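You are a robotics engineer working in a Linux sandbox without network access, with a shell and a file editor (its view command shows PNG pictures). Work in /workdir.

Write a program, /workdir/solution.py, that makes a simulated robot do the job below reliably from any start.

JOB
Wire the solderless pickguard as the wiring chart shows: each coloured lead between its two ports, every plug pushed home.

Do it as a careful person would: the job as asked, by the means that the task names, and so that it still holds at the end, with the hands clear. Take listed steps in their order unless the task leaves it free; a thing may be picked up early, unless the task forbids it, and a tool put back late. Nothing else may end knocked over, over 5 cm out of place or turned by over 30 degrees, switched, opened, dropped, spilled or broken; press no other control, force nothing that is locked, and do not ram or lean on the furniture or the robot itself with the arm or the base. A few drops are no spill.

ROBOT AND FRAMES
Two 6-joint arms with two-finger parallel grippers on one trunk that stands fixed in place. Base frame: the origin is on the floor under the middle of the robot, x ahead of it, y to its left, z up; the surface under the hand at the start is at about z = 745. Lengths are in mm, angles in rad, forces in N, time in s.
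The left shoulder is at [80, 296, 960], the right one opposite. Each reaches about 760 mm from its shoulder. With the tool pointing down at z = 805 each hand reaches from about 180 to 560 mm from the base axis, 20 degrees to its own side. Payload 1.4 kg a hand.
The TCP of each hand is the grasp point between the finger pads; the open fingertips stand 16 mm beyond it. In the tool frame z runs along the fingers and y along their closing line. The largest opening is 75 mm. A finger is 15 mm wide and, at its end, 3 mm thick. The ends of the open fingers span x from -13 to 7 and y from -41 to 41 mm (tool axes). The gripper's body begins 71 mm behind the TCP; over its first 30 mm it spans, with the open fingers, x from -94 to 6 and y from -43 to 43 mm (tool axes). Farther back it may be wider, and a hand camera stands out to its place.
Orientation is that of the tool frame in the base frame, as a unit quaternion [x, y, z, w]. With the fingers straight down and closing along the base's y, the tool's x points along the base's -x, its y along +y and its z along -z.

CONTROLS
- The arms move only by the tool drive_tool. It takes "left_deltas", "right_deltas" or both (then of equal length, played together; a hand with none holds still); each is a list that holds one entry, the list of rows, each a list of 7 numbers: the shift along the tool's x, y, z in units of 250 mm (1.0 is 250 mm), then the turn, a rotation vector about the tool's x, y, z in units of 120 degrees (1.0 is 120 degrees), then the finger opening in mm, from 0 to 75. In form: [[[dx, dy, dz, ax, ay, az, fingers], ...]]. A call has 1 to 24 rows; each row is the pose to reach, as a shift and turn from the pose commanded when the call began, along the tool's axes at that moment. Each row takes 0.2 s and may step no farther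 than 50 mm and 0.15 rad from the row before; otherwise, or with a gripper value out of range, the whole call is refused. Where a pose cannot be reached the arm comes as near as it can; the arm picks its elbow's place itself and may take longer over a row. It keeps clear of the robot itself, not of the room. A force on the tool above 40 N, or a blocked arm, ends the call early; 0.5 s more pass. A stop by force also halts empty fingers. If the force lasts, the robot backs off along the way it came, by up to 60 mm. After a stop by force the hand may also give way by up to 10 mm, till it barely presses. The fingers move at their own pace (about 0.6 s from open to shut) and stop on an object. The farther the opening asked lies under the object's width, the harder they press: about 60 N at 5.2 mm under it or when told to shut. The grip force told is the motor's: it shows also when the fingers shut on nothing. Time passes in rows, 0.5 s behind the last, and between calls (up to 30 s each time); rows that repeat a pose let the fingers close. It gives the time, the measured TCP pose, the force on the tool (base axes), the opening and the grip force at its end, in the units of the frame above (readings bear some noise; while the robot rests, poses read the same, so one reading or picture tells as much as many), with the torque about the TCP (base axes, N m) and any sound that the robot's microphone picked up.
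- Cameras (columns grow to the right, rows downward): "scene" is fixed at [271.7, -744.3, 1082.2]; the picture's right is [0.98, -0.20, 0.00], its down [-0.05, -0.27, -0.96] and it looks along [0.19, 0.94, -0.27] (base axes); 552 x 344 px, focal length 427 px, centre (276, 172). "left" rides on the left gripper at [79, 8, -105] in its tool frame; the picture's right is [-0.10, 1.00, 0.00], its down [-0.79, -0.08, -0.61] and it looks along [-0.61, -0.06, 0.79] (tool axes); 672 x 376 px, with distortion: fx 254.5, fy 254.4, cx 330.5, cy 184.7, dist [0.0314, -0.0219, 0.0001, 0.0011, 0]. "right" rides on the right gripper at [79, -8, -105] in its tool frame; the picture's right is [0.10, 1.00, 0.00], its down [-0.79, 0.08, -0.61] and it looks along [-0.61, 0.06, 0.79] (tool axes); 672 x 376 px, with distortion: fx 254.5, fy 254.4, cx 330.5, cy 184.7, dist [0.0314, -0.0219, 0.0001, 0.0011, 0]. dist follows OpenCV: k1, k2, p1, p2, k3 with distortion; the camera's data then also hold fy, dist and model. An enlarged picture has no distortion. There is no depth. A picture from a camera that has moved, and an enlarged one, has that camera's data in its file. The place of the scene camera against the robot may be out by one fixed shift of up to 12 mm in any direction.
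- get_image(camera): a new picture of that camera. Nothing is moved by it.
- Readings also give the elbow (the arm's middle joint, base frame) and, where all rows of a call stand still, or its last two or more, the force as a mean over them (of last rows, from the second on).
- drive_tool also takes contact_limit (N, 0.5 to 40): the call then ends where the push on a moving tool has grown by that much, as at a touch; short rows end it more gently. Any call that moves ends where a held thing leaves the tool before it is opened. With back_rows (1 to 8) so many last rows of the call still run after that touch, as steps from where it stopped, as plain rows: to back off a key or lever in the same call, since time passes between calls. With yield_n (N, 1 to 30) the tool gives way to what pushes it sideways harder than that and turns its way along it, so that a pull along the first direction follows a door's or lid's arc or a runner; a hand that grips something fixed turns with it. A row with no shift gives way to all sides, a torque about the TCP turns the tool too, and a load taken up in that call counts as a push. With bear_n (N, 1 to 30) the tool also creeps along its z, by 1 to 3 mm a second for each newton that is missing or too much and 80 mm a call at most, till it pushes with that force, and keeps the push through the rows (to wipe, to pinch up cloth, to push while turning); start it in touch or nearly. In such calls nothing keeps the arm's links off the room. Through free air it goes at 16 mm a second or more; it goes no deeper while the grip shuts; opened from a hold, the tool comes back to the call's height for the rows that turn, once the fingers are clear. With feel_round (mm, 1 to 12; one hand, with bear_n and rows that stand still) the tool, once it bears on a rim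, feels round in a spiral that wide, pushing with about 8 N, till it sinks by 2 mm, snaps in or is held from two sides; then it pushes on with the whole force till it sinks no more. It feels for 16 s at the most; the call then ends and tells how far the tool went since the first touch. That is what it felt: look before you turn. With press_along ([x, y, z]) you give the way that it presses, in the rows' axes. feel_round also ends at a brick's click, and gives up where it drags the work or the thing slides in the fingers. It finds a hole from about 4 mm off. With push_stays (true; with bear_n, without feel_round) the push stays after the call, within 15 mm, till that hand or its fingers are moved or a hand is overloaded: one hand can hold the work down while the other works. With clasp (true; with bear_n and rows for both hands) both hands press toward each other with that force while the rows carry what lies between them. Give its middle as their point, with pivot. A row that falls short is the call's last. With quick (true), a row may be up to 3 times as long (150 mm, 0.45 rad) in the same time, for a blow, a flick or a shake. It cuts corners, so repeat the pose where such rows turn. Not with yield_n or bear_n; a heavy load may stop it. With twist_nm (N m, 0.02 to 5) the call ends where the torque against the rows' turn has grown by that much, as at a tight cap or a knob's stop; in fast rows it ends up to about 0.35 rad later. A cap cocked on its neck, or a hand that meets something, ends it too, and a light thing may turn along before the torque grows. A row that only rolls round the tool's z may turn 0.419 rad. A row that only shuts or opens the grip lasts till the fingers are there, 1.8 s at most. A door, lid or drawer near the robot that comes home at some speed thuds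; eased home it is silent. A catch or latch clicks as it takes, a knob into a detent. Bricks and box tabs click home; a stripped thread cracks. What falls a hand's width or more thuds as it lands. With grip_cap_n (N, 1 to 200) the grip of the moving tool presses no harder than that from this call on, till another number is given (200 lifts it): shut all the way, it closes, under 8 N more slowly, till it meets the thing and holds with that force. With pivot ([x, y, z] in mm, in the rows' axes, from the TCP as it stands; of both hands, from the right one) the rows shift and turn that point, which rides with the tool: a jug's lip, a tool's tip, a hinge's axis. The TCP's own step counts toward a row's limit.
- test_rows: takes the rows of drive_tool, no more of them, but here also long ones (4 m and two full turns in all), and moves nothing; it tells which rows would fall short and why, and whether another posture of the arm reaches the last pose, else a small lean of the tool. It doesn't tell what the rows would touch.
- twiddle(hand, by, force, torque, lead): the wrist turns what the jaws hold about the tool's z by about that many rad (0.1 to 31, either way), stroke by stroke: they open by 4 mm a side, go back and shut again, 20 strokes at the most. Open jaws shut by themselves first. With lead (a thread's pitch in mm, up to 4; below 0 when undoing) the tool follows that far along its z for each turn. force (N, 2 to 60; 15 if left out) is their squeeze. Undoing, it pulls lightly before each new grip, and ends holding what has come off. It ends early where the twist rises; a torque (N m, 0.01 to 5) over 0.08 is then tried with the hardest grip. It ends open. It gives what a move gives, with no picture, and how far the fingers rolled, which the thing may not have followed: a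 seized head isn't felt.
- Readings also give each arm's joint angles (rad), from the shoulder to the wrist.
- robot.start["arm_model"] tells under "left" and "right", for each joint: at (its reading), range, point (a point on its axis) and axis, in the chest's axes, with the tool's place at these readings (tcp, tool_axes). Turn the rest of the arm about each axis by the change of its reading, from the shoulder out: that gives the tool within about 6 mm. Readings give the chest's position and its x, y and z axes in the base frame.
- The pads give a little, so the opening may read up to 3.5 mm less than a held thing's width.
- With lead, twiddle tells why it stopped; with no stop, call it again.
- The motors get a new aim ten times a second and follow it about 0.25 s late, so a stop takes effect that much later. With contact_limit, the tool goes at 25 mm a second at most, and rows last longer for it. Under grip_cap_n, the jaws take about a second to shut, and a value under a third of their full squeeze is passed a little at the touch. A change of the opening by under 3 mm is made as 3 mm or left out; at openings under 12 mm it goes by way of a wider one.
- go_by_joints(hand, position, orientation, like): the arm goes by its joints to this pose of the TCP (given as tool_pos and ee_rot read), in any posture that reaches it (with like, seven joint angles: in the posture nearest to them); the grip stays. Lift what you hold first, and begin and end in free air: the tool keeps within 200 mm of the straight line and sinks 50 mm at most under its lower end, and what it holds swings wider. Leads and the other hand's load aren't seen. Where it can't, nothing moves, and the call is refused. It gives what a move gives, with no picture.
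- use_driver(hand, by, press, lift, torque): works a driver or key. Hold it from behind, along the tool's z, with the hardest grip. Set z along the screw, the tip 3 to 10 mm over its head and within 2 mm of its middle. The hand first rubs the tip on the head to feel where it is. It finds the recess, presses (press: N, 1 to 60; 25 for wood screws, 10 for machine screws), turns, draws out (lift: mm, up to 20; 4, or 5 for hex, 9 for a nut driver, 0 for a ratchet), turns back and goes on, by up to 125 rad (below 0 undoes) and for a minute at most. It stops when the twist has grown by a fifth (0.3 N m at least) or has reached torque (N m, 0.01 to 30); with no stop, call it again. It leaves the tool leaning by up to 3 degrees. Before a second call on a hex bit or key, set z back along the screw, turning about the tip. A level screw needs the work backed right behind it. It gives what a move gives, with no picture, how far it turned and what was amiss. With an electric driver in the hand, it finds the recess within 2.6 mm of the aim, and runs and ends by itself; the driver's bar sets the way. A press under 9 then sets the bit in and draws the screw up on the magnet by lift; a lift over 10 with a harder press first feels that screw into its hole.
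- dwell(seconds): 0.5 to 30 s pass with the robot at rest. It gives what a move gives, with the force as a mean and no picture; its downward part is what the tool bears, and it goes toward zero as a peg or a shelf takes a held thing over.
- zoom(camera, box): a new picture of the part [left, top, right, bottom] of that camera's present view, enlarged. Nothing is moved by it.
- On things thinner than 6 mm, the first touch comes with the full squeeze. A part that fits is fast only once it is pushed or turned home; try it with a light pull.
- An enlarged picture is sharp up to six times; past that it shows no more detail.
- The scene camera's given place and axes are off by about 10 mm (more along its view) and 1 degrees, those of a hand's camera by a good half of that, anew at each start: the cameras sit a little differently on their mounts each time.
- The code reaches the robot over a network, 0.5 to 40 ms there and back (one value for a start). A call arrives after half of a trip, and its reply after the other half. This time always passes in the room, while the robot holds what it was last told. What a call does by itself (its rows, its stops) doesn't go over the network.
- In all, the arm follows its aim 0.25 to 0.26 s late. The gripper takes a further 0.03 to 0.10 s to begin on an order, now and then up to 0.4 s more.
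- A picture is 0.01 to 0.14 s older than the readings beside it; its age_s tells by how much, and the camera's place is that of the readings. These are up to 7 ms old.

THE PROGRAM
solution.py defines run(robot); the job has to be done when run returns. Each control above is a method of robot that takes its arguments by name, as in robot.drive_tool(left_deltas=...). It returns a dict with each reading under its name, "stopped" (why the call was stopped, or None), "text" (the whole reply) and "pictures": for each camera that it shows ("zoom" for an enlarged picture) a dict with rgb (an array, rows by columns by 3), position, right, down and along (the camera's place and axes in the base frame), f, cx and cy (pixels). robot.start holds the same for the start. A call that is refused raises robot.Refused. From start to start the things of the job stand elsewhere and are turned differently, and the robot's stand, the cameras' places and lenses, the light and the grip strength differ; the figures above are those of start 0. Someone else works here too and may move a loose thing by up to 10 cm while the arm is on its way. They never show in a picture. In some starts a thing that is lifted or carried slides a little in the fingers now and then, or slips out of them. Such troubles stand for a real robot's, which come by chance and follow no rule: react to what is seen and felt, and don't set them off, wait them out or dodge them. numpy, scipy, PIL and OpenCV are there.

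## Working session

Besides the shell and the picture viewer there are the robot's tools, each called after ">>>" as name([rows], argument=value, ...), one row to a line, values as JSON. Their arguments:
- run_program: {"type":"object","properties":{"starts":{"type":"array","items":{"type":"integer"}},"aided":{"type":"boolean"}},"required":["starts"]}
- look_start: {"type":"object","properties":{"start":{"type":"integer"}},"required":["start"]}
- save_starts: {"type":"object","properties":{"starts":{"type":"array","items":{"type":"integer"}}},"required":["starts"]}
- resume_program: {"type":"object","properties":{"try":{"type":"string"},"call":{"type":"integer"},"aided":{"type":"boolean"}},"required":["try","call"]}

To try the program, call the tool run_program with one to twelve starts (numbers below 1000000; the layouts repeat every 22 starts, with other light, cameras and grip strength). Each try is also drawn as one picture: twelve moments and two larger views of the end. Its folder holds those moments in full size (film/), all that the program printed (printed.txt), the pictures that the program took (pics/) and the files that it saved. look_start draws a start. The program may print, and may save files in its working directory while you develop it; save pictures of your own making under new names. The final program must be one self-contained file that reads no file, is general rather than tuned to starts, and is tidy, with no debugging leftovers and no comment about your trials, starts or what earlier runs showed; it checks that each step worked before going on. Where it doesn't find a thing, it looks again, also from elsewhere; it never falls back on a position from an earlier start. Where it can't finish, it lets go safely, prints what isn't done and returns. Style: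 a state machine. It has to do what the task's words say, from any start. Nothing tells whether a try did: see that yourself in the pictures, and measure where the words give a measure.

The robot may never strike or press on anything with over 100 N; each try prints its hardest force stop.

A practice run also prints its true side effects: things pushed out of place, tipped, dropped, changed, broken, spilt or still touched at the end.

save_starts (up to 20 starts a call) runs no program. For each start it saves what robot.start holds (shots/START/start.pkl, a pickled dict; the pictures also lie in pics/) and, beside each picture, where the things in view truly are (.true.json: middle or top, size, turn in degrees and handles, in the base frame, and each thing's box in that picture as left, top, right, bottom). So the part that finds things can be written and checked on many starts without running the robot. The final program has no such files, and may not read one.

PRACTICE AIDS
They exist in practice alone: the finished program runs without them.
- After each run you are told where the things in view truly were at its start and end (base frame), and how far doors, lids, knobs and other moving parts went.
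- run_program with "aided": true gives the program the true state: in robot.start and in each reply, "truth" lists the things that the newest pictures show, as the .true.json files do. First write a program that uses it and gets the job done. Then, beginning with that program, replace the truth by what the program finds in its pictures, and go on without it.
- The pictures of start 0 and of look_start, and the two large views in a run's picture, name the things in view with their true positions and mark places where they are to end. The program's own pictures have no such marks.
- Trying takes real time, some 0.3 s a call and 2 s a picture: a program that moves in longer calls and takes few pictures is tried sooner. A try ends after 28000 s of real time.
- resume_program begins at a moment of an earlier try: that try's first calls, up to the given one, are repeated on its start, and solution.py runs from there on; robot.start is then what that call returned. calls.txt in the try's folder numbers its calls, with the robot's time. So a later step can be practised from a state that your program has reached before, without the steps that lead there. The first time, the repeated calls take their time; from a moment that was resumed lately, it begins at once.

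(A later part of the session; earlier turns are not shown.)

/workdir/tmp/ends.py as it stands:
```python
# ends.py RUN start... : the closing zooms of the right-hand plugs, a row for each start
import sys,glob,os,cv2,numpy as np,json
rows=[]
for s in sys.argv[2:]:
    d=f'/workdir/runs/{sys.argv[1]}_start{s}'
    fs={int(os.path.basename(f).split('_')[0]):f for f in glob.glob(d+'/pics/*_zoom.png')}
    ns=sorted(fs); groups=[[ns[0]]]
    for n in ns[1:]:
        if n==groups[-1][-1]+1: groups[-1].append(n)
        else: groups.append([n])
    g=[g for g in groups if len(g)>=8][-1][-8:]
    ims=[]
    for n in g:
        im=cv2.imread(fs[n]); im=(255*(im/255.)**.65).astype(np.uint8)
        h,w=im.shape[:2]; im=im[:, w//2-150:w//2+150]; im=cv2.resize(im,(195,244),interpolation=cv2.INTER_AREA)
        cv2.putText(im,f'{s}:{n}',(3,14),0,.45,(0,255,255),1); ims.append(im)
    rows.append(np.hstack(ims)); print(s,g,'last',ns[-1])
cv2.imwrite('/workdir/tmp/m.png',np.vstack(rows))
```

View /workdir/tmp/e1.png

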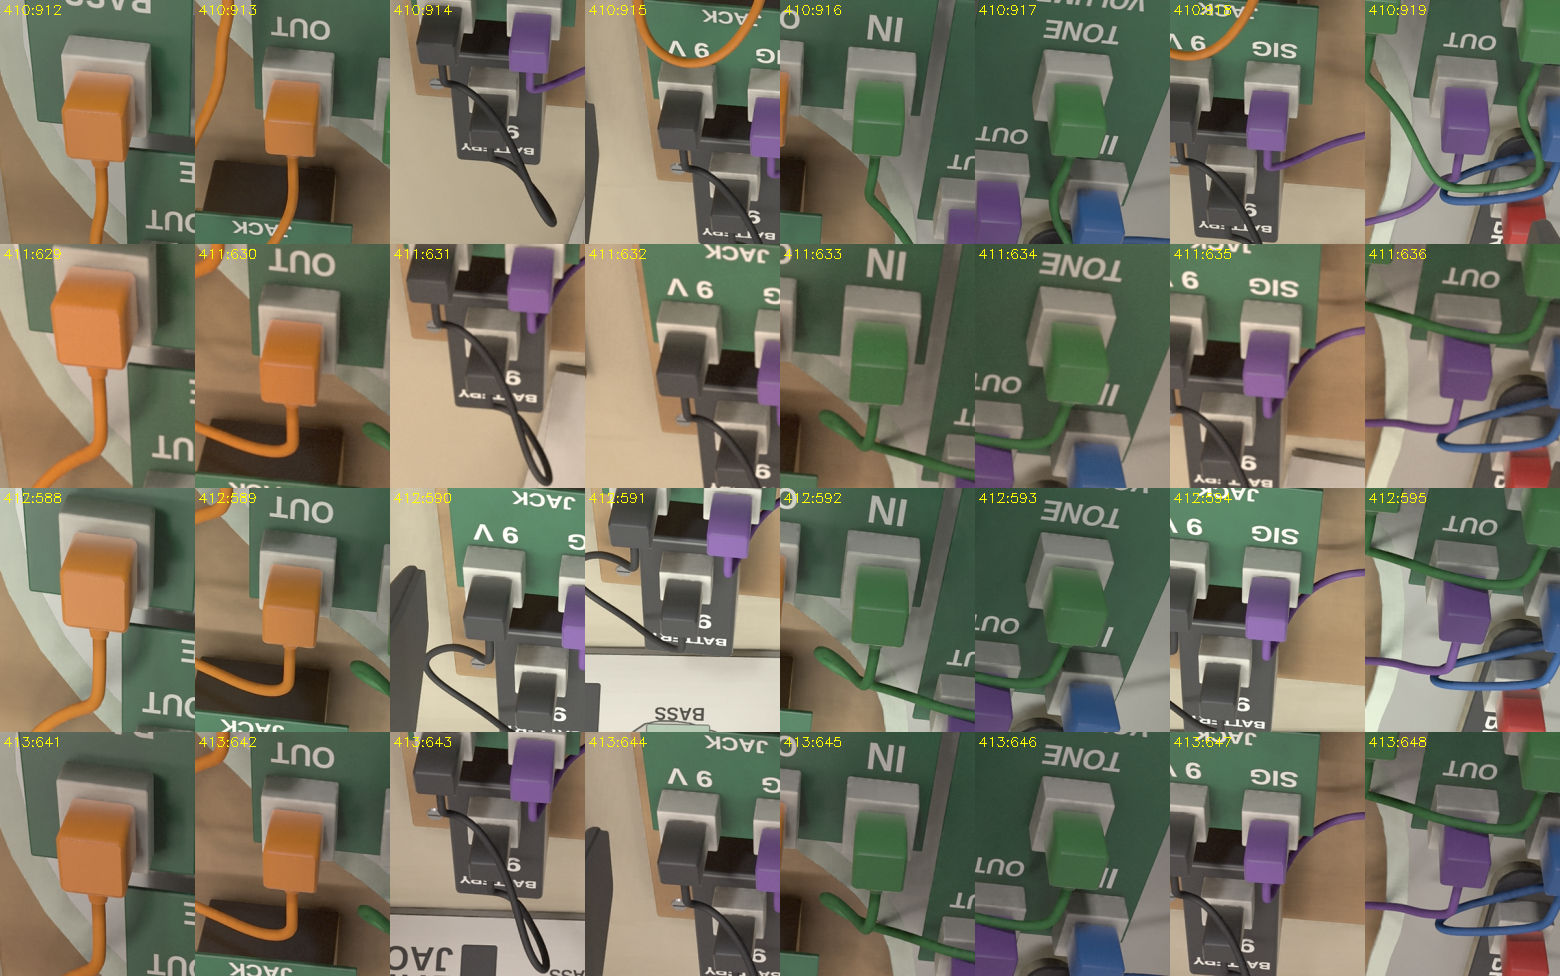

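View /workdir/tmp/e2.png

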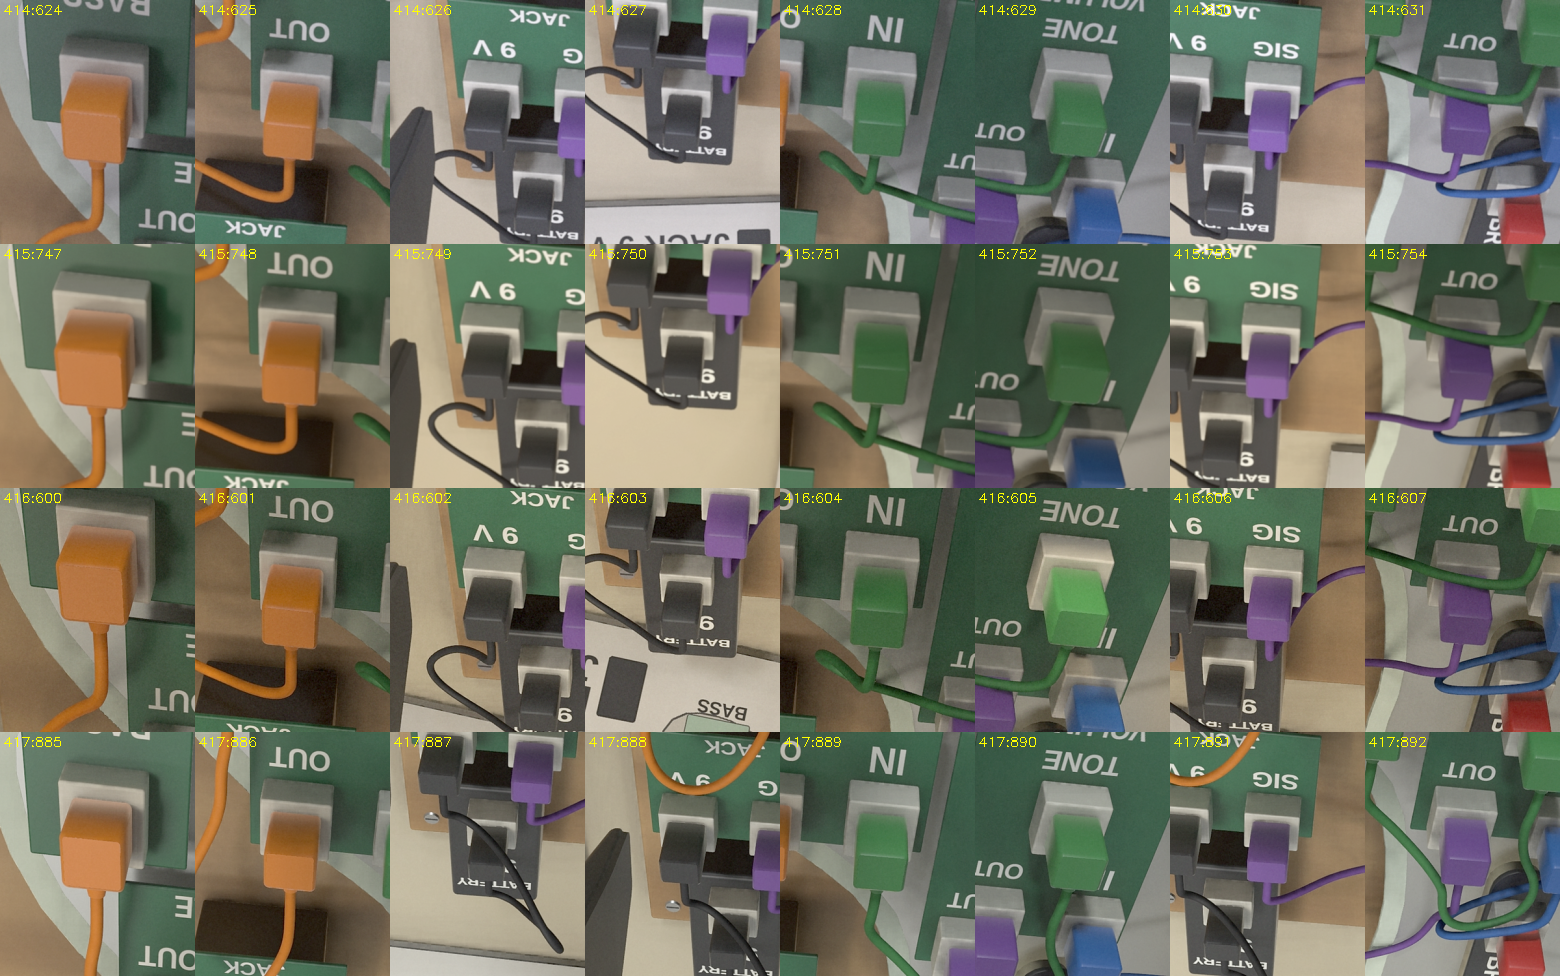

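View /workdir/tmp/e3.png

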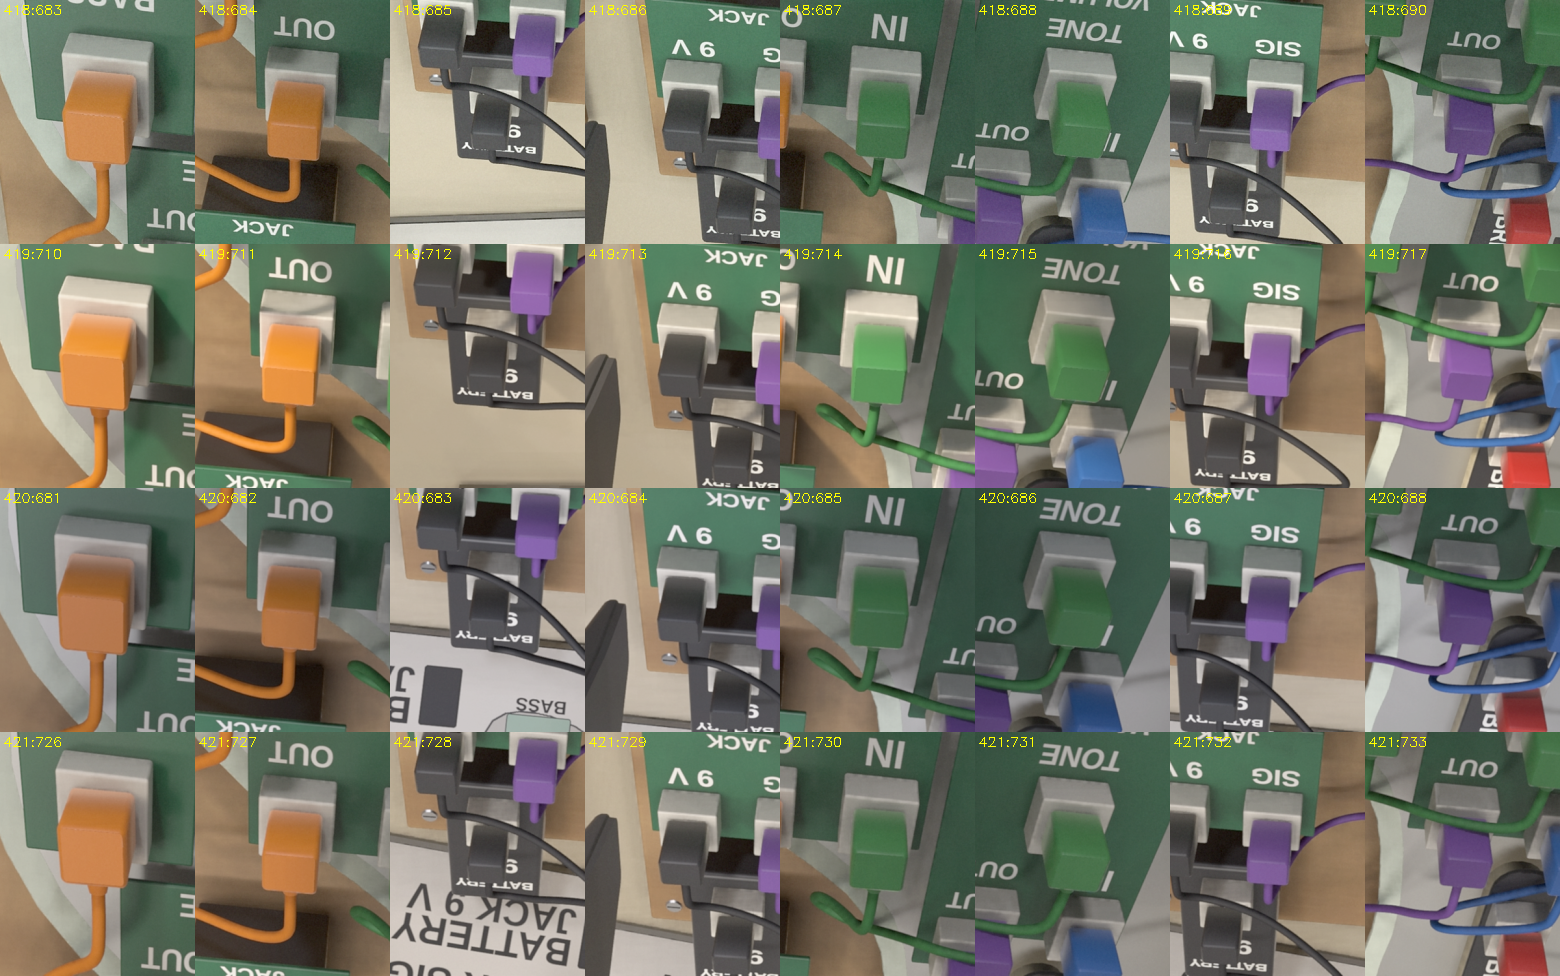

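>>> run_program(starts=[422,423,424,425,426,427,428,429,430,431,446,453], aided=false)

```text
start 422: the program ran to its end; ended at 1342 s after 1043 calls; force stops 0; side effects: none; picture: runs/046_start422/film.png
truly, at the start (base frame, mm): white lead middle [470.0, 176.0, 759.0]; white plug middle [390.0, 176.0, 758.0], turned 0.0 degrees; white plug middle [550.0, 176.0, 758.0], turned 180.0 degrees; yellow lead middle [470.0, 100.0, 759.0]; yellow plug middle [390.0, 100.0, 758.0], turned 0.0 degrees; yellow plug middle [550.0, 100.0, 758.0], turned 180.0 degrees; red lead middle [470.0, 214.0, 759.0]; red plug middle [390.0, 214.0, 758.0], turned 0.0 degrees; red plug middle [550.0, 214.0, 758.0], turned 180.0 degrees; blue lead middle [470.0, 138.0, 759.0]; blue plug middle [390.0, 138.0, 758.0], turned 0.0 degrees; blue plug middle [550.0, 138.0, 758.0], turned 180.0 degrees; green lead middle [470.0, -386.0, 759.0]; green plug middle [390.0, -386.0, 758.0], turned 0.0 degrees; green plug middle [550.0, -386.0, 758.0], turned 180.0 degrees; orange plug middle [390.0, -310.0, 758.0], turned 0.0 degrees
truly, at the end (base frame, mm): white lead middle [490.0, 6.0, 796.0]; white plug middle [433.0, -6.0, 801.0], turned 0.0 degrees; white plug middle [490.0, -15.0, 801.0], turned 1.0 degrees; yellow lead middle [495.0, -40.0, 801.0]; yellow plug middle [433.0, -34.0, 801.0], turned 0.0 degrees; yellow plug middle [490.0, -73.0, 801.0], turned 0.0 degrees; red lead middle [495.0, -86.0, 807.0]; red plug middle [433.0, -62.0, 801.0], turned 0.0 degrees; red plug middle [490.0, -131.0, 801.0], turned 1.0 degrees; blue lead middle [472.0, -126.0, 804.0]; blue plug middle [433.0, -90.0, 801.0], turned 0.0 degrees; blue plug middle [450.0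, -129.0, 801.0], turned 1.0 degrees; green lead middle [455.0, -158.0, 804.0]; green plug middle [413.0, -186.0, 801.0], turned 1.0 degrees; green plug middle [417.0, -143.0, 801.0], turned 1.0 degrees; orange lead middle [426.0, -233.0, 813.0]
All leads are wired and pushed home.

start 423: the program ran to its end; ended at 1114 s after 857 calls; force stops 0; side effects: none; picture: runs/046_start423/film.png
truly, at the start (base frame, mm): white lead middle [420.0, 176.0, 759.0]; white plug middle [340.0, 176.0, 758.0], turned 0.0 degrees; white plug middle [500.0, 176.0, 758.0], turned 180.0 degrees; yellow lead middle [420.0, 100.0, 759.0]; yellow plug middle [340.0, 100.0, 758.0], turned 0.0 degrees; yellow plug middle [500.0, 100.0, 758.0], turned 180.0 degrees; red lead middle [420.0, 214.0, 759.0]; red plug middle [340.0, 214.0, 758.0], turned 0.0 degrees; red plug middle [500.0, 214.0, 758.0], turned 180.0 degrees; blue lead middle [420.0, 138.0, 759.0]; blue plug middle [340.0, 138.0, 758.0], turned 0.0 degrees; blue plug middle [500.0, 138.0, 758.0], turned 180.0 degrees; green lead middle [420.0, -386.0, 759.0]; green plug middle [340.0, -386.0, 758.0], turned 0.0 degrees; green plug middle [500.0, -386.0, 758.0], turned 180.0 degrees; orange lead middle [420.0, -310.0, 759.0]
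truly, at the end (base frame, mm): white lead middle [439.0, 6.0, 795.0]; white plug middle [383.0, -6.0, 801.0], turned 0.0 degrees; white plug middle [440.0, -15.0, 801.0], turned 1.0 degrees; yellow lead middle [445.0, -40.0, 801.0]; yellow plug middle [383.0, -34.0, 801.0], turned 0.0 degrees; yellow plug middle [440.0, -73.0, 801.0], turned 1.0 degrees; red lead middle [445.0, -86.0, 806.0]; red plug middle [383.0, -62.0, 801.0], turned 0.0 degrees; red plug middle [440.0, -131.0, 801.0], turned 1.0 degrees; blue lead middle [421.0, -126.0, 798.0]; blue plug middle [383.0, -90.0, 801.0], turned 0.0 degrees; blue plug middle [400.0, -129.0, 801.0], turned 1.0 degrees; green lead middle [403.0, -156.0, 804.0]; green plug middle [363.0, -186.0, 801.0], turned 1.0 degrees; green plug middle [367.0, -143.0, 801.0], turned 1.0 degrees; orange lead middle [379.0, -231.0, 807.0]
All leads are wired and pushed home.

start 424: the program ran to its end; ended at 1057 s after 721 calls; force stops 1, the hardest at 40 N; side effects: none; picture: runs/046_start424/film.png
truly, at the start (base frame, mm): white lead middle [420.0, 326.0, 759.0]; white plug middle [340.0, 326.0, 758.0], turned 0.0 degrees; white plug middle [500.0, 326.0, 758.0], turned 180.0 degrees; yellow lead middle [420.0, 250.0, 759.0]; yellow plug middle [340.0, 250.0, 758.0], turned 0.0 degrees; yellow plug middle [500.0, 250.0, 758.0], turned 180.0 degrees; red lead middle [420.0, 377.0, 760.0]; red plug middle [350.0, 395.0, 745.0], turned -165.0 degrees; red plug middle [500.0, 364.0, 759.0], turned 180.0 degrees; blue lead middle [420.0, 288.0, 759.0]; blue plug middle [340.0, 288.0, 758.0], turned 0.0 degrees; blue plug middle [500.0, 288.0, 758.0], turned 180.0 degrees; green lead middle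 [420.0, -236.0, 759.0]; green plug middle [340.0, -236.0, 758.0], turned 0.0 degrees; green plug middle [500.0, -236.0, 758.0], turned 180.0 degrees; orange lead middle [420.0, -160.0, 759.0]
truly, at the end (base frame, mm): white lead middle [437.0, 134.0, 815.0]; white plug middle [440.0, 135.0, 801.0], turned 1.0 degrees; white plug middle [383.0, 144.0, 801.0], turned 1.0 degrees; yellow lead middle [440.0, 116.0, 806.0]; yellow plug middle [383.0, 116.0, 801.0], turned 0.0 degrees; yellow plug middle [440.0, 77.0, 801.0], turned 1.0 degrees; red lead middle [443.0, 60.0, 807.0]; red plug middle [440.0, 19.0, 801.0], turned 1.0 degrees; red plug middle [383.0, 88.0, 801.0], turned 0.0 degrees; blue lead middle [420.0, 24.0, 798.0]; blue plug middle [383.0, 60.0, 801.0], turned 0.0 degrees; blue plug middle [400.0, 21.0, 801.0], turned 1.0 degrees; green lead middle [393.0, -27.0, 791.0]; green plug middle [363.0, -36.0, 801.0], turned 1.0 degrees; green plug middle [367.0, 7.0, 801.0], turned 0.0 degrees; orange lead middle [372.0, -86.0, 793.0]
the red plug is not in rack -80 +319
All leads are wired and pushed home.

start 425: the program ran to its end; ended at 914 s after 685 calls; force stops 0; side effects: none; picture: runs/046_start425/film.png
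truly, at the start (base frame, mm): white lead middle [470.0, 326.0, 759.0]; white plug middle [390.0, 326.0, 758.0], turned 0.0 degrees; white plug middle [550.0, 326.0, 758.0], turned -180.0 degrees; yellow lead middle [470.0, 250.0, 759.0]; yellow plug middle [390.0, 250.0, 758.0], turned 0.0 degrees; yellow plug middle [550.0, 250.0, 758.0], turned -180.0 degrees; red lead middle [470.0, 364.0, 759.0]; red plug middle [390.0, 364.0, 758.0], turned 0.0 degrees; red plug middle [550.0, 364.0, 758.0], turned -180.0 degrees; blue lead middle [470.0, 288.0, 759.0]; blue plug middle [390.0, 288.0, 758.0], turned 0.0 degrees; blue plug middle [550.0, 288.0, 758.0], turned -180.0 degrees; green lead middle [470.0, -236.0, 759.0]; green plug middle [390.0, -236.0, 758.0], turned 0.0 degrees; green plug middle [550.0, -236.0, 758.0], turned -180.0 degrees; orange lead middle [470.0, -160.0, 759.0]
truly, at the end (base frame, mm): white lead middle [485.0, 125.0, 814.0]; white plug middle [490.0, 135.0, 801.0], turned 0.0 degrees; white plug middle [433.0, 144.0, 801.0], turned 1.0 degrees; yellow lead middle [478.0, 84.0, 812.0]; yellow plug middle [490.0, 77.0, 801.0], turned 0.0 degrees; yellow plug middle [433.0, 116.0, 801.0], turned 1.0 degrees; red lead middle [494.0, 64.0, 802.0]; red plug middle [433.0, 88.0, 801.0], turned 0.0 degrees; red plug middle [490.0, 19.0, 801.0], turned 1.0 degrees; blue lead middle [470.0, 24.0, 798.0]; blue plug middle [433.0, 60.0, 801.0], turned 0.0 degrees; blue plug middle [450.0, 21.0, 801.0], turned 1.0 degrees; green lead middle [444.0, -27.0, 791.0]; green plug middle [413.0, -36.0, 801.0], turned 1.0 degrees; green plug middle [417.0, 7.0, 801.0], turned 0.0 degrees; orange lead middle [421.0, -86.0, 794.0]
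All leads are wired and pushed home.

start 426: the program ran to its end; ended at 834 s after 631 calls; force stops 0; side effects: none; picture: runs/046_start426/film.png
truly, at the start (base frame, mm): white lead middle [420.0, 326.0, 759.0]; white plug middle [340.0, 326.0, 758.0], turned 0.0 degrees; white plug middle [500.0, 326.0, 758.0], turned 180.0 degrees; yellow lead middle [420.0, 250.0, 759.0]; yellow plug middle [340.0, 250.0, 758.0], turned 0.0 degrees; yellow plug middle [500.0, 250.0, 758.0], turned 180.0 degrees; red lead middle [420.0, 364.0, 759.0]; red plug middle [340.0, 364.0, 758.0], turned 0.0 degrees; red plug middle [500.0, 364.0, 758.0], turned 180.0 degrees; blue lead middle [420.0, 288.0, 759.0]; blue plug middle [340.0, 288.0, 758.0], turned 0.0 degrees; blue plug middle [500.0, 288.0, 758.0], turned 180.0 degrees; green lead middle [420.0, -236.0, 759.0]; green plug middle [340.0, -236.0, 758.0], turned 0.0 degrees; green plug middle [500.0, -236.0, 758.0], turned 180.0 degrees; orange lead middle [420.0, -160.0, 759.0]
truly, at the end (base frame, mm): white lead middle [437.0, 133.0, 815.0]; white plug middle [440.0, 135.0, 801.0], turned 0.0 degrees; white plug middle [383.0, 144.0, 801.0], turned 1.0 degrees; yellow lead middle [440.0, 116.0, 806.0]; yellow plug middle [383.0, 116.0, 801.0], turned 1.0 degrees; yellow plug middle [440.0, 77.0, 801.0], turned 0.0 degrees; red lead middle [445.0, 64.0, 807.0]; red plug middle [383.0, 88.0, 801.0], turned 0.0 degrees; red plug middle [440.0, 19.0, 801.0], turned 1.0 degrees; blue lead middle [420.0, 24.0, 798.0]; blue plug middle [383.0, 60.0, 801.0], turned 0.0 degrees; blue plug middle [400.0, 21.0, 801.0], turned 1.0 degrees; green lead middle [393.0, -27.0, 791.0]; green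 plug middle [363.0, -36.0, 801.0], turned 1.0 degrees; green plug middle [367.0, 7.0, 801.0], turned 0.0 degrees; orange lead middle [371.0, -86.0, 794.0]
All leads are wired and pushed home.

start 427: the program ran to its end; ended at 927 s after 727 calls; force stops 0; side effects: none; picture: runs/046_start427/film.png
truly, at the start (base frame, mm): white lead middle [470.0, 276.0, 759.0]; white plug middle [390.0, 276.0, 758.0], turned 0.0 degrees; white plug middle [550.0, 276.0, 758.0], turned 180.0 degrees; yellow lead middle [470.0, 200.0, 759.0]; yellow plug middle [390.0, 200.0, 758.0], turned 0.0 degrees; yellow plug middle [550.0, 200.0, 758.0], turned 180.0 degrees; red lead middle [470.0, 314.0, 759.0]; red plug middle [390.0, 314.0, 758.0], turned 0.0 degrees; red plug middle [550.0, 314.0, 758.0], turned 180.0 degrees; blue lead middle [470.0, 238.0, 759.0]; blue plug middle [390.0, 238.0, 758.0], turned 0.0 degrees; blue plug middle [550.0, 238.0, 758.0], turned 180.0 degrees; green lead middle [470.0, -286.0, 759.0]; green plug middle [390.0, -286.0, 758.0], turned 0.0 degrees; green plug middle [550.0, -286.0, 758.0], turned 180.0 degrees; orange lead middle [470.0, -210.0, 759.0]
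truly, at the end (base frame, mm): white lead middle [484.0, 72.0, 812.0]; white plug middle [490.0, 85.0, 801.0], turned 0.0 degrees; white plug middle [433.0, 94.0, 801.0], turned 1.0 degrees; yellow lead middle [490.0, 66.0, 806.0]; yellow plug middle [433.0, 66.0, 801.0], turned 0.0 degrees; yellow plug middle [490.0, 27.0, 801.0], turned 1.0 degrees; red lead middle [495.0, 14.0, 807.0]; red plug middle [433.0, 38.0, 801.0], turned 0.0 degrees; red plug middle [490.0, -31.0, 801.0], turned 1.0 degrees; blue lead middle [470.0, -26.0, 798.0]; blue plug middle [433.0, 10.0, 801.0], turned 0.0 degrees; blue plug middle [450.0, -29.0, 801.0], turned 1.0 degrees; green lead middle [443.0, -77.0, 791.0]; green plug middle [413.0, -86.0, 801.0], turned 1.0 degrees; green plug middle [417.0, -43.0, 801.0], turned 1.0 degrees; orange lead middle [422.0, -135.0, 793.0]
All leads are wired and pushed home.

start 428: the program ran to its end; ended at 1012 s after 769 calls; force stops 0; side effects: none; picture: runs/046_start428/film.png
truly, at the start (base frame, mm): white lead middle [470.0, 326.0, 759.0]; white plug middle [390.0, 326.0, 758.0], turned 0.0 degrees; white plug middle [550.0, 326.0, 758.0], turned 180.0 degrees; yellow lead middle [470.0, 250.0, 759.0]; yellow plug middle [390.0, 250.0, 758.0], turned 0.0 degrees; yellow plug middle [550.0, 250.0, 758.0], turned 180.0 degrees; red lead middle [470.0, 364.0, 759.0]; red plug middle [390.0, 364.0, 758.0], turned 0.0 degrees; red plug middle [550.0, 364.0, 758.0], turned 180.0 degrees; blue lead middle [470.0, 288.0, 759.0]; blue plug middle [390.0, 288.0, 758.0], turned 0.0 degrees; blue plug middle [550.0, 288.0, 758.0], turned 180.0 degrees; green lead middle [470.0, -236.0, 759.0]; green plug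 middle [390.0, -236.0, 758.0], turned 0.0 degrees; green plug middle [550.0, -236.0, 758.0], turned 180.0 degrees; orange lead middle [470.0, -160.0, 759.0]
truly, at the end (base frame, mm): white lead middle [483.0, 122.0, 813.0]; white plug middle [490.0, 135.0, 801.0], turned 0.0 degrees; white plug middle [433.0, 144.0, 801.0], turned 1.0 degrees; yellow lead middle [486.0, 91.0, 816.0]; yellow plug middle [490.0, 77.0, 801.0], turned 0.0 degrees; yellow plug middle [433.0, 116.0, 801.0], turned 1.0 degrees; red lead middle [494.0, 60.0, 807.0]; red plug middle [433.0, 88.0, 801.0], turned 0.0 degrees; red plug middle [490.0, 19.0, 801.0], turned 0.0 degrees; blue lead middle [470.0, 24.0, 798.0]; blue plug middle [433.0, 60.0, 801.0], turned 0.0 degrees; blue plug middle [450.0, 21.0, 801.0], turned 1.0 degrees; green lead middle [443.0, -27.0, 791.0]; green plug middle [413.0, -36.0, 801.0], turned 1.0 degrees; green plug middle [417.0, 7.0, 801.0], turned 0.0 degrees; orange lead middle [421.0, -86.0, 794.0]
All leads are wired and pushed home.

start 429: the program ran to its end; ended at 887 s after 685 calls; force stops 0; side effects: none; picture: runs/046_start429/film.png
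truly, at the start (base frame, mm): white lead middle [470.0, 276.0, 759.0]; white plug middle [390.0, 276.0, 758.0], turned 0.0 degrees; white plug middle [550.0, 276.0, 758.0], turned 180.0 degrees; yellow lead middle [470.0, 200.0, 759.0]; yellow plug middle [390.0, 200.0, 758.0], turned 0.0 degrees; yellow plug middle [550.0, 200.0, 758.0], turned 180.0 degrees; red lead middle [470.0, 314.0, 759.0]; red plug middle [390.0, 314.0, 758.0], turned 0.0 degrees; red plug middle [550.0, 314.0, 758.0], turned 180.0 degrees; blue lead middle [470.0, 238.0, 759.0]; blue plug middle [390.0, 238.0, 758.0], turned 0.0 degrees; blue plug middle [550.0, 238.0, 758.0], turned 180.0 degrees; green lead middle [470.0, -286.0, 759.0]; green plug middle [390.0, -286.0, 758.0], turned 0.0 degrees; green plug middle [550.0, -286.0, 758.0], turned 180.0 degrees; orange lead middle [470.0, -210.0, 759.0]
truly, at the end (base frame, mm): white lead middle [484.0, 71.0, 812.0]; white plug middle [490.0, 85.0, 801.0], turned 0.0 degrees; white plug middle [433.0, 94.0, 801.0], turned 1.0 degrees; yellow lead middle [491.0, 66.0, 806.0]; yellow plug middle [433.0, 66.0, 801.0], turned 0.0 degrees; yellow plug middle [490.0, 27.0, 801.0], turned 1.0 degrees; red lead middle [495.0, 14.0, 807.0]; red plug middle [433.0, 38.0, 801.0], turned 0.0 degrees; red plug middle [490.0, -31.0, 801.0], turned 1.0 degrees; blue lead middle [470.0, -26.0, 798.0]; blue plug middle [433.0, 10.0, 801.0], turned 0.0 degrees; blue plug middle [450.0, -29.0, 801.0], turned 1.0 degrees; green lead middle [443.0, -77.0, 791.0]; green plug middle [413.0, -86.0, 801.0], turned 1.0 degrees; green plug middle [417.0, -43.0, 801.0], turned 0.0 degrees; orange lead middle [422.0, -136.0, 794.0]
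All leads are wired and pushed home.

start 430: the program ran to its end; ended at 907 s after 672 calls; force stops 0; side effects: none; picture: runs/046_start430/film.png
truly, at the start (base frame, mm): white lead middle [470.0, 326.0, 759.0]; white plug middle [390.0, 326.0, 758.0], turned 0.0 degrees; white plug middle [550.0, 326.0, 758.0], turned -180.0 degrees; yellow lead middle [470.0, 250.0, 759.0]; yellow plug middle [390.0, 250.0, 758.0], turned 0.0 degrees; yellow plug middle [550.0, 250.0, 758.0], turned -180.0 degrees; red lead middle [470.0, 364.0, 759.0]; red plug middle [390.0, 364.0, 758.0], turned 0.0 degrees; red plug middle [550.0, 364.0, 758.0], turned -180.0 degrees; blue lead middle [470.0, 288.0, 759.0]; blue plug middle [390.0, 288.0, 758.0], turned 0.0 degrees; blue plug middle [550.0, 288.0, 758.0], turned -180.0 degrees; green lead middle [470.0, -236.0, 759.0]; green plug middle [390.0, -236.0, 758.0], turned 0.0 degrees; green plug middle [550.0, -236.0, 758.0], turned -180.0 degrees; orange lead middle [470.0, -160.0, 759.0]
truly, at the end (base frame, mm): white lead middle [485.0, 125.0, 815.0]; white plug middle [490.0, 135.0, 801.0], turned 0.0 degrees; white plug middle [433.0, 144.0, 801.0], turned 0.0 degrees; yellow lead middle [479.0, 83.0, 811.0]; yellow plug middle [490.0, 77.0, 801.0], turned 0.0 degrees; yellow plug middle [433.0, 116.0, 801.0], turned 1.0 degrees; red lead middle [494.0, 64.0, 802.0]; red plug middle [433.0, 88.0, 801.0], turned 1.0 degrees; red plug middle [490.0, 19.0, 801.0], turned 1.0 degrees; blue lead middle [470.0, 24.0, 798.0]; blue plug middle [433.0, 60.0, 801.0], turned 0.0 degrees; blue plug middle [450.0, 21.0, 801.0], turned 1.0 degrees; green lead middle [443.0, -27.0, 791.0];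 green plug middle [413.0, -36.0, 801.0], turned 1.0 degrees; green plug middle [417.0, 7.0, 801.0], turned 0.0 degrees; orange lead middle [422.0, -86.0, 794.0]
All leads are wired and pushed home.

start 431: the program ran to its end; ended at 1059 s after 729 calls; force stops 1, the hardest at 40 N; side effects: none; picture: runs/046_start431/film.png
truly, at the start (base frame, mm): white lead middle [370.0, 326.0, 759.0]; white plug middle [290.0, 326.0, 758.0], turned 0.0 degrees; white plug middle [450.0, 326.0, 758.0], turned 180.0 degrees; yellow lead middle [370.0, 250.0, 759.0]; yellow plug middle [290.0, 250.0, 758.0], turned 0.0 degrees; yellow plug middle [450.0, 250.0, 758.0], turned 180.0 degrees; red lead middle [370.0, 364.0, 759.0]; red plug middle [290.0, 364.0, 758.0], turned 0.0 degrees; red plug middle [450.0, 364.0, 758.0], turned 180.0 degrees; blue lead middle [370.0, 288.0, 759.0]; blue plug middle [290.0, 288.0, 758.0], turned 0.0 degrees; blue plug middle [450.0, 288.0, 758.0], turned 180.0 degrees; green lead middle [370.0, -236.0, 759.0]; green plug middle [290.0, -236.0, 758.0], turned 0.0 degrees; green plug middle [450.0, -236.0, 758.0], turned 180.0 degrees; orange lead middle [370.0, -160.0, 759.0]
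truly, at the end (base frame, mm): white lead middle [390.0, 156.0, 795.0]; white plug middle [333.0, 144.0, 801.0], turned 0.0 degrees; white plug middle [390.0, 135.0, 801.0], turned 1.0 degrees; yellow lead middle [395.0, 112.0, 810.0]; yellow plug middle [333.0, 116.0, 801.0], turned 0.0 degrees; yellow plug middle [390.0, 77.0, 801.0], turned 1.0 degrees; red lead middle [395.0, 64.0, 807.0]; red plug middle [333.0, 88.0, 801.0], turned 0.0 degrees; red plug middle [390.0, 19.0, 801.0], turned 1.0 degrees; blue lead middle [371.0, 24.0, 798.0]; blue plug middle [333.0, 60.0, 801.0], turned 0.0 degrees; blue plug middle [350.0, 21.0, 801.0], turned 1.0 degrees; green lead middle [343.0, -27.0, 791.0]; green plug middle [313.0, -36.0, 801.0], turned 1.0 degrees; green plug middle [317.0, 7.0, 801.0], turned 0.0 degrees; orange lead middle [322.0, -86.0, 793.0]
the purple plug is not in rack -80 -319
the purple plug is not in rack +80 -319
All leads are wired and pushed home.

start 446: the program ran to its end; ended at 1070 s after 731 calls; force stops 0; side effects: none; picture: runs/046_start446/film.png
truly, at the start (base frame, mm): white lead middle [420.0, 326.0, 759.0]; white plug middle [340.0, 326.0, 758.0], turned 0.0 degrees; white plug middle [500.0, 326.0, 758.0], turned 180.0 degrees; yellow lead middle [420.0, 250.0, 759.0]; yellow plug middle [340.0, 250.0, 758.0], turned 0.0 degrees; yellow plug middle [500.0, 250.0, 758.0], turned 180.0 degrees; red lead middle [420.0, 377.0, 760.0]; red plug middle [350.0, 395.0, 745.0], turned -165.0 degrees; red plug middle [500.0, 364.0, 759.0], turned 180.0 degrees; blue lead middle [420.0, 288.0, 759.0]; blue plug middle [340.0, 288.0, 758.0], turned 0.0 degrees; blue plug middle [500.0, 288.0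, 758.0], turned 180.0 degrees; green lead middle [420.0, -236.0, 759.0]; green plug middle [340.0, -236.0, 758.0], turned 0.0 degrees; green plug middle [500.0, -236.0, 758.0], turned 180.0 degrees; orange lead middle [420.0, -160.0, 759.0]
truly, at the end (base frame, mm): white lead middle [437.0, 134.0, 815.0]; white plug middle [440.0, 135.0, 801.0], turned 0.0 degrees; white plug middle [383.0, 144.0, 801.0], turned 1.0 degrees; yellow lead middle [440.0, 116.0, 806.0]; yellow plug middle [383.0, 116.0, 801.0], turned 1.0 degrees; yellow plug middle [440.0, 77.0, 801.0], turned 0.0 degrees; red lead middle [444.0, 60.0, 808.0]; red plug middle [440.0, 19.0, 801.0], turned 2.0 degrees; red plug middle [383.0, 88.0, 801.0], turned 1.0 degrees; blue lead middle [420.0, 24.0, 798.0]; blue plug middle [383.0, 60.0, 801.0], turned 0.0 degrees; blue plug middle [400.0, 21.0, 801.0], turned 1.0 degrees; green lead middle [393.0, -27.0, 791.0]; green plug middle [363.0, -36.0, 801.0], turned 1.0 degrees; green plug middle [367.0, 7.0, 801.0], turned 0.0 degrees; orange lead middle [371.0, -86.0, 793.0]
the red plug is not in rack -80 +319
All leads are wired and pushed home.

start 453: the program ran to its end; ended at 1017 s after 681 calls; force stops 0; side effects: none; picture: runs/046_start453/film.png
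truly, at the start (base frame, mm): white lead middle [370.0, 326.0, 759.0]; white plug middle [290.0, 326.0, 758.0], turned 0.0 degrees; white plug middle [450.0, 326.0, 758.0], turned 180.0 degrees; yellow lead middle [370.0, 250.0, 759.0]; yellow plug middle [290.0, 250.0, 758.0], turned 0.0 degrees; yellow plug middle [450.0, 250.0, 758.0], turned 180.0 degrees; red lead middle [370.0, 364.0, 759.0]; red plug middle [290.0, 364.0, 758.0], turned 0.0 degrees; red plug middle [450.0, 364.0, 758.0], turned 180.0 degrees; blue lead middle [370.0, 288.0, 759.0]; blue plug middle [290.0, 288.0, 758.0], turned 0.0 degrees; blue plug middle [450.0, 288.0, 758.0], turned 180.0 degrees; green lead middle [370.0, -236.0, 759.0]; green plug middle [290.0, -236.0, 758.0], turned 0.0 degrees; green plug middle [450.0, -236.0, 758.0], turned 180.0 degrees; orange lead middle [370.0, -160.0, 759.0]
truly, at the end (base frame, mm): white lead middle [390.0, 156.0, 795.0]; white plug middle [333.0, 144.0, 801.0], turned 0.0 degrees; white plug middle [390.0, 135.0, 801.0], turned 1.0 degrees; yellow lead middle [395.0, 112.0, 810.0]; yellow plug middle [333.0, 116.0, 801.0], turned 0.0 degrees; yellow plug middle [390.0, 77.0, 801.0], turned 0.0 degrees; red lead middle [394.0, 65.0, 806.0]; red plug middle [333.0, 88.0, 801.0], turned 0.0 degrees; red plug middle [390.0, 19.0, 801.0], turned 0.0 degrees; blue lead middle [370.0, 24.0, 798.0]; blue plug middle [333.0, 60.0, 801.0], turned 0.0 degrees; blue plug middle [350.0, 21.0, 801.0], turned 1.0 degrees; green lead middle [343.0, -27.0, 791.0]; green plug middle [313.0, -36.0, 801.0], turned 1.0 degrees; green plug middle [317.0, 7.0, 801.0], turned 0.0 degrees; orange lead middle [322.0, -85.0, 793.0]
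the purple plug is not in rack -80 -319
the purple plug is not in rack +80 -319
All leads are wired and pushed home.
```

```bash
cd /workdir; python tmp/ends.py 046 422 423 424 425; cp tmp/m.png tmp/e1.png; python tmp/ends.py 046 426 427 428 429; cp tmp/m.png tmp/e2.png; python tmp/ends.py 046 430 431 446 453; cp tmp/m.png tmp/e3.png; cmp solution.py runs/046_start453/solution.py && echo same; grep -v "drive_tool$\|zoom$" runs/046_start424/calls.txt runs/046_start431/calls.txt runs/045_start421/calls.txt | head
```

```text
422 [1088, 1089, 1090, 1091, 1092, 1093, 1094, 1095] last 1100
423 [892, 893, 894, 895, 896, 897, 898, 899] last 909
424 [766, 767, 768, 769, 770, 771, 772, 773] last 773
425 [728, 729, 730, 731, 732, 733, 734, 735] last 735
426 [672, 673, 674, 675, 676, 677, 678, 679] last 679
427 [770, 771, 772, 773, 774, 775, 776, 777] last 777
428 [815, 816, 817, 818, 819, 820, 821, 822] last 822
429 [722, 723, 724, 725, 726, 727, 728, 729] last 734
430 [714, 715, 716, 717, 718, 719, 720, 721] last 721
431 [775, 776, 777, 778, 779, 780, 781, 782] last 782
446 [775, 776, 777, 778, 779, 780, 781, 782] last 782
453 [725, 726, 727, 728, 729, 730, 731, 732] last 732
same
```

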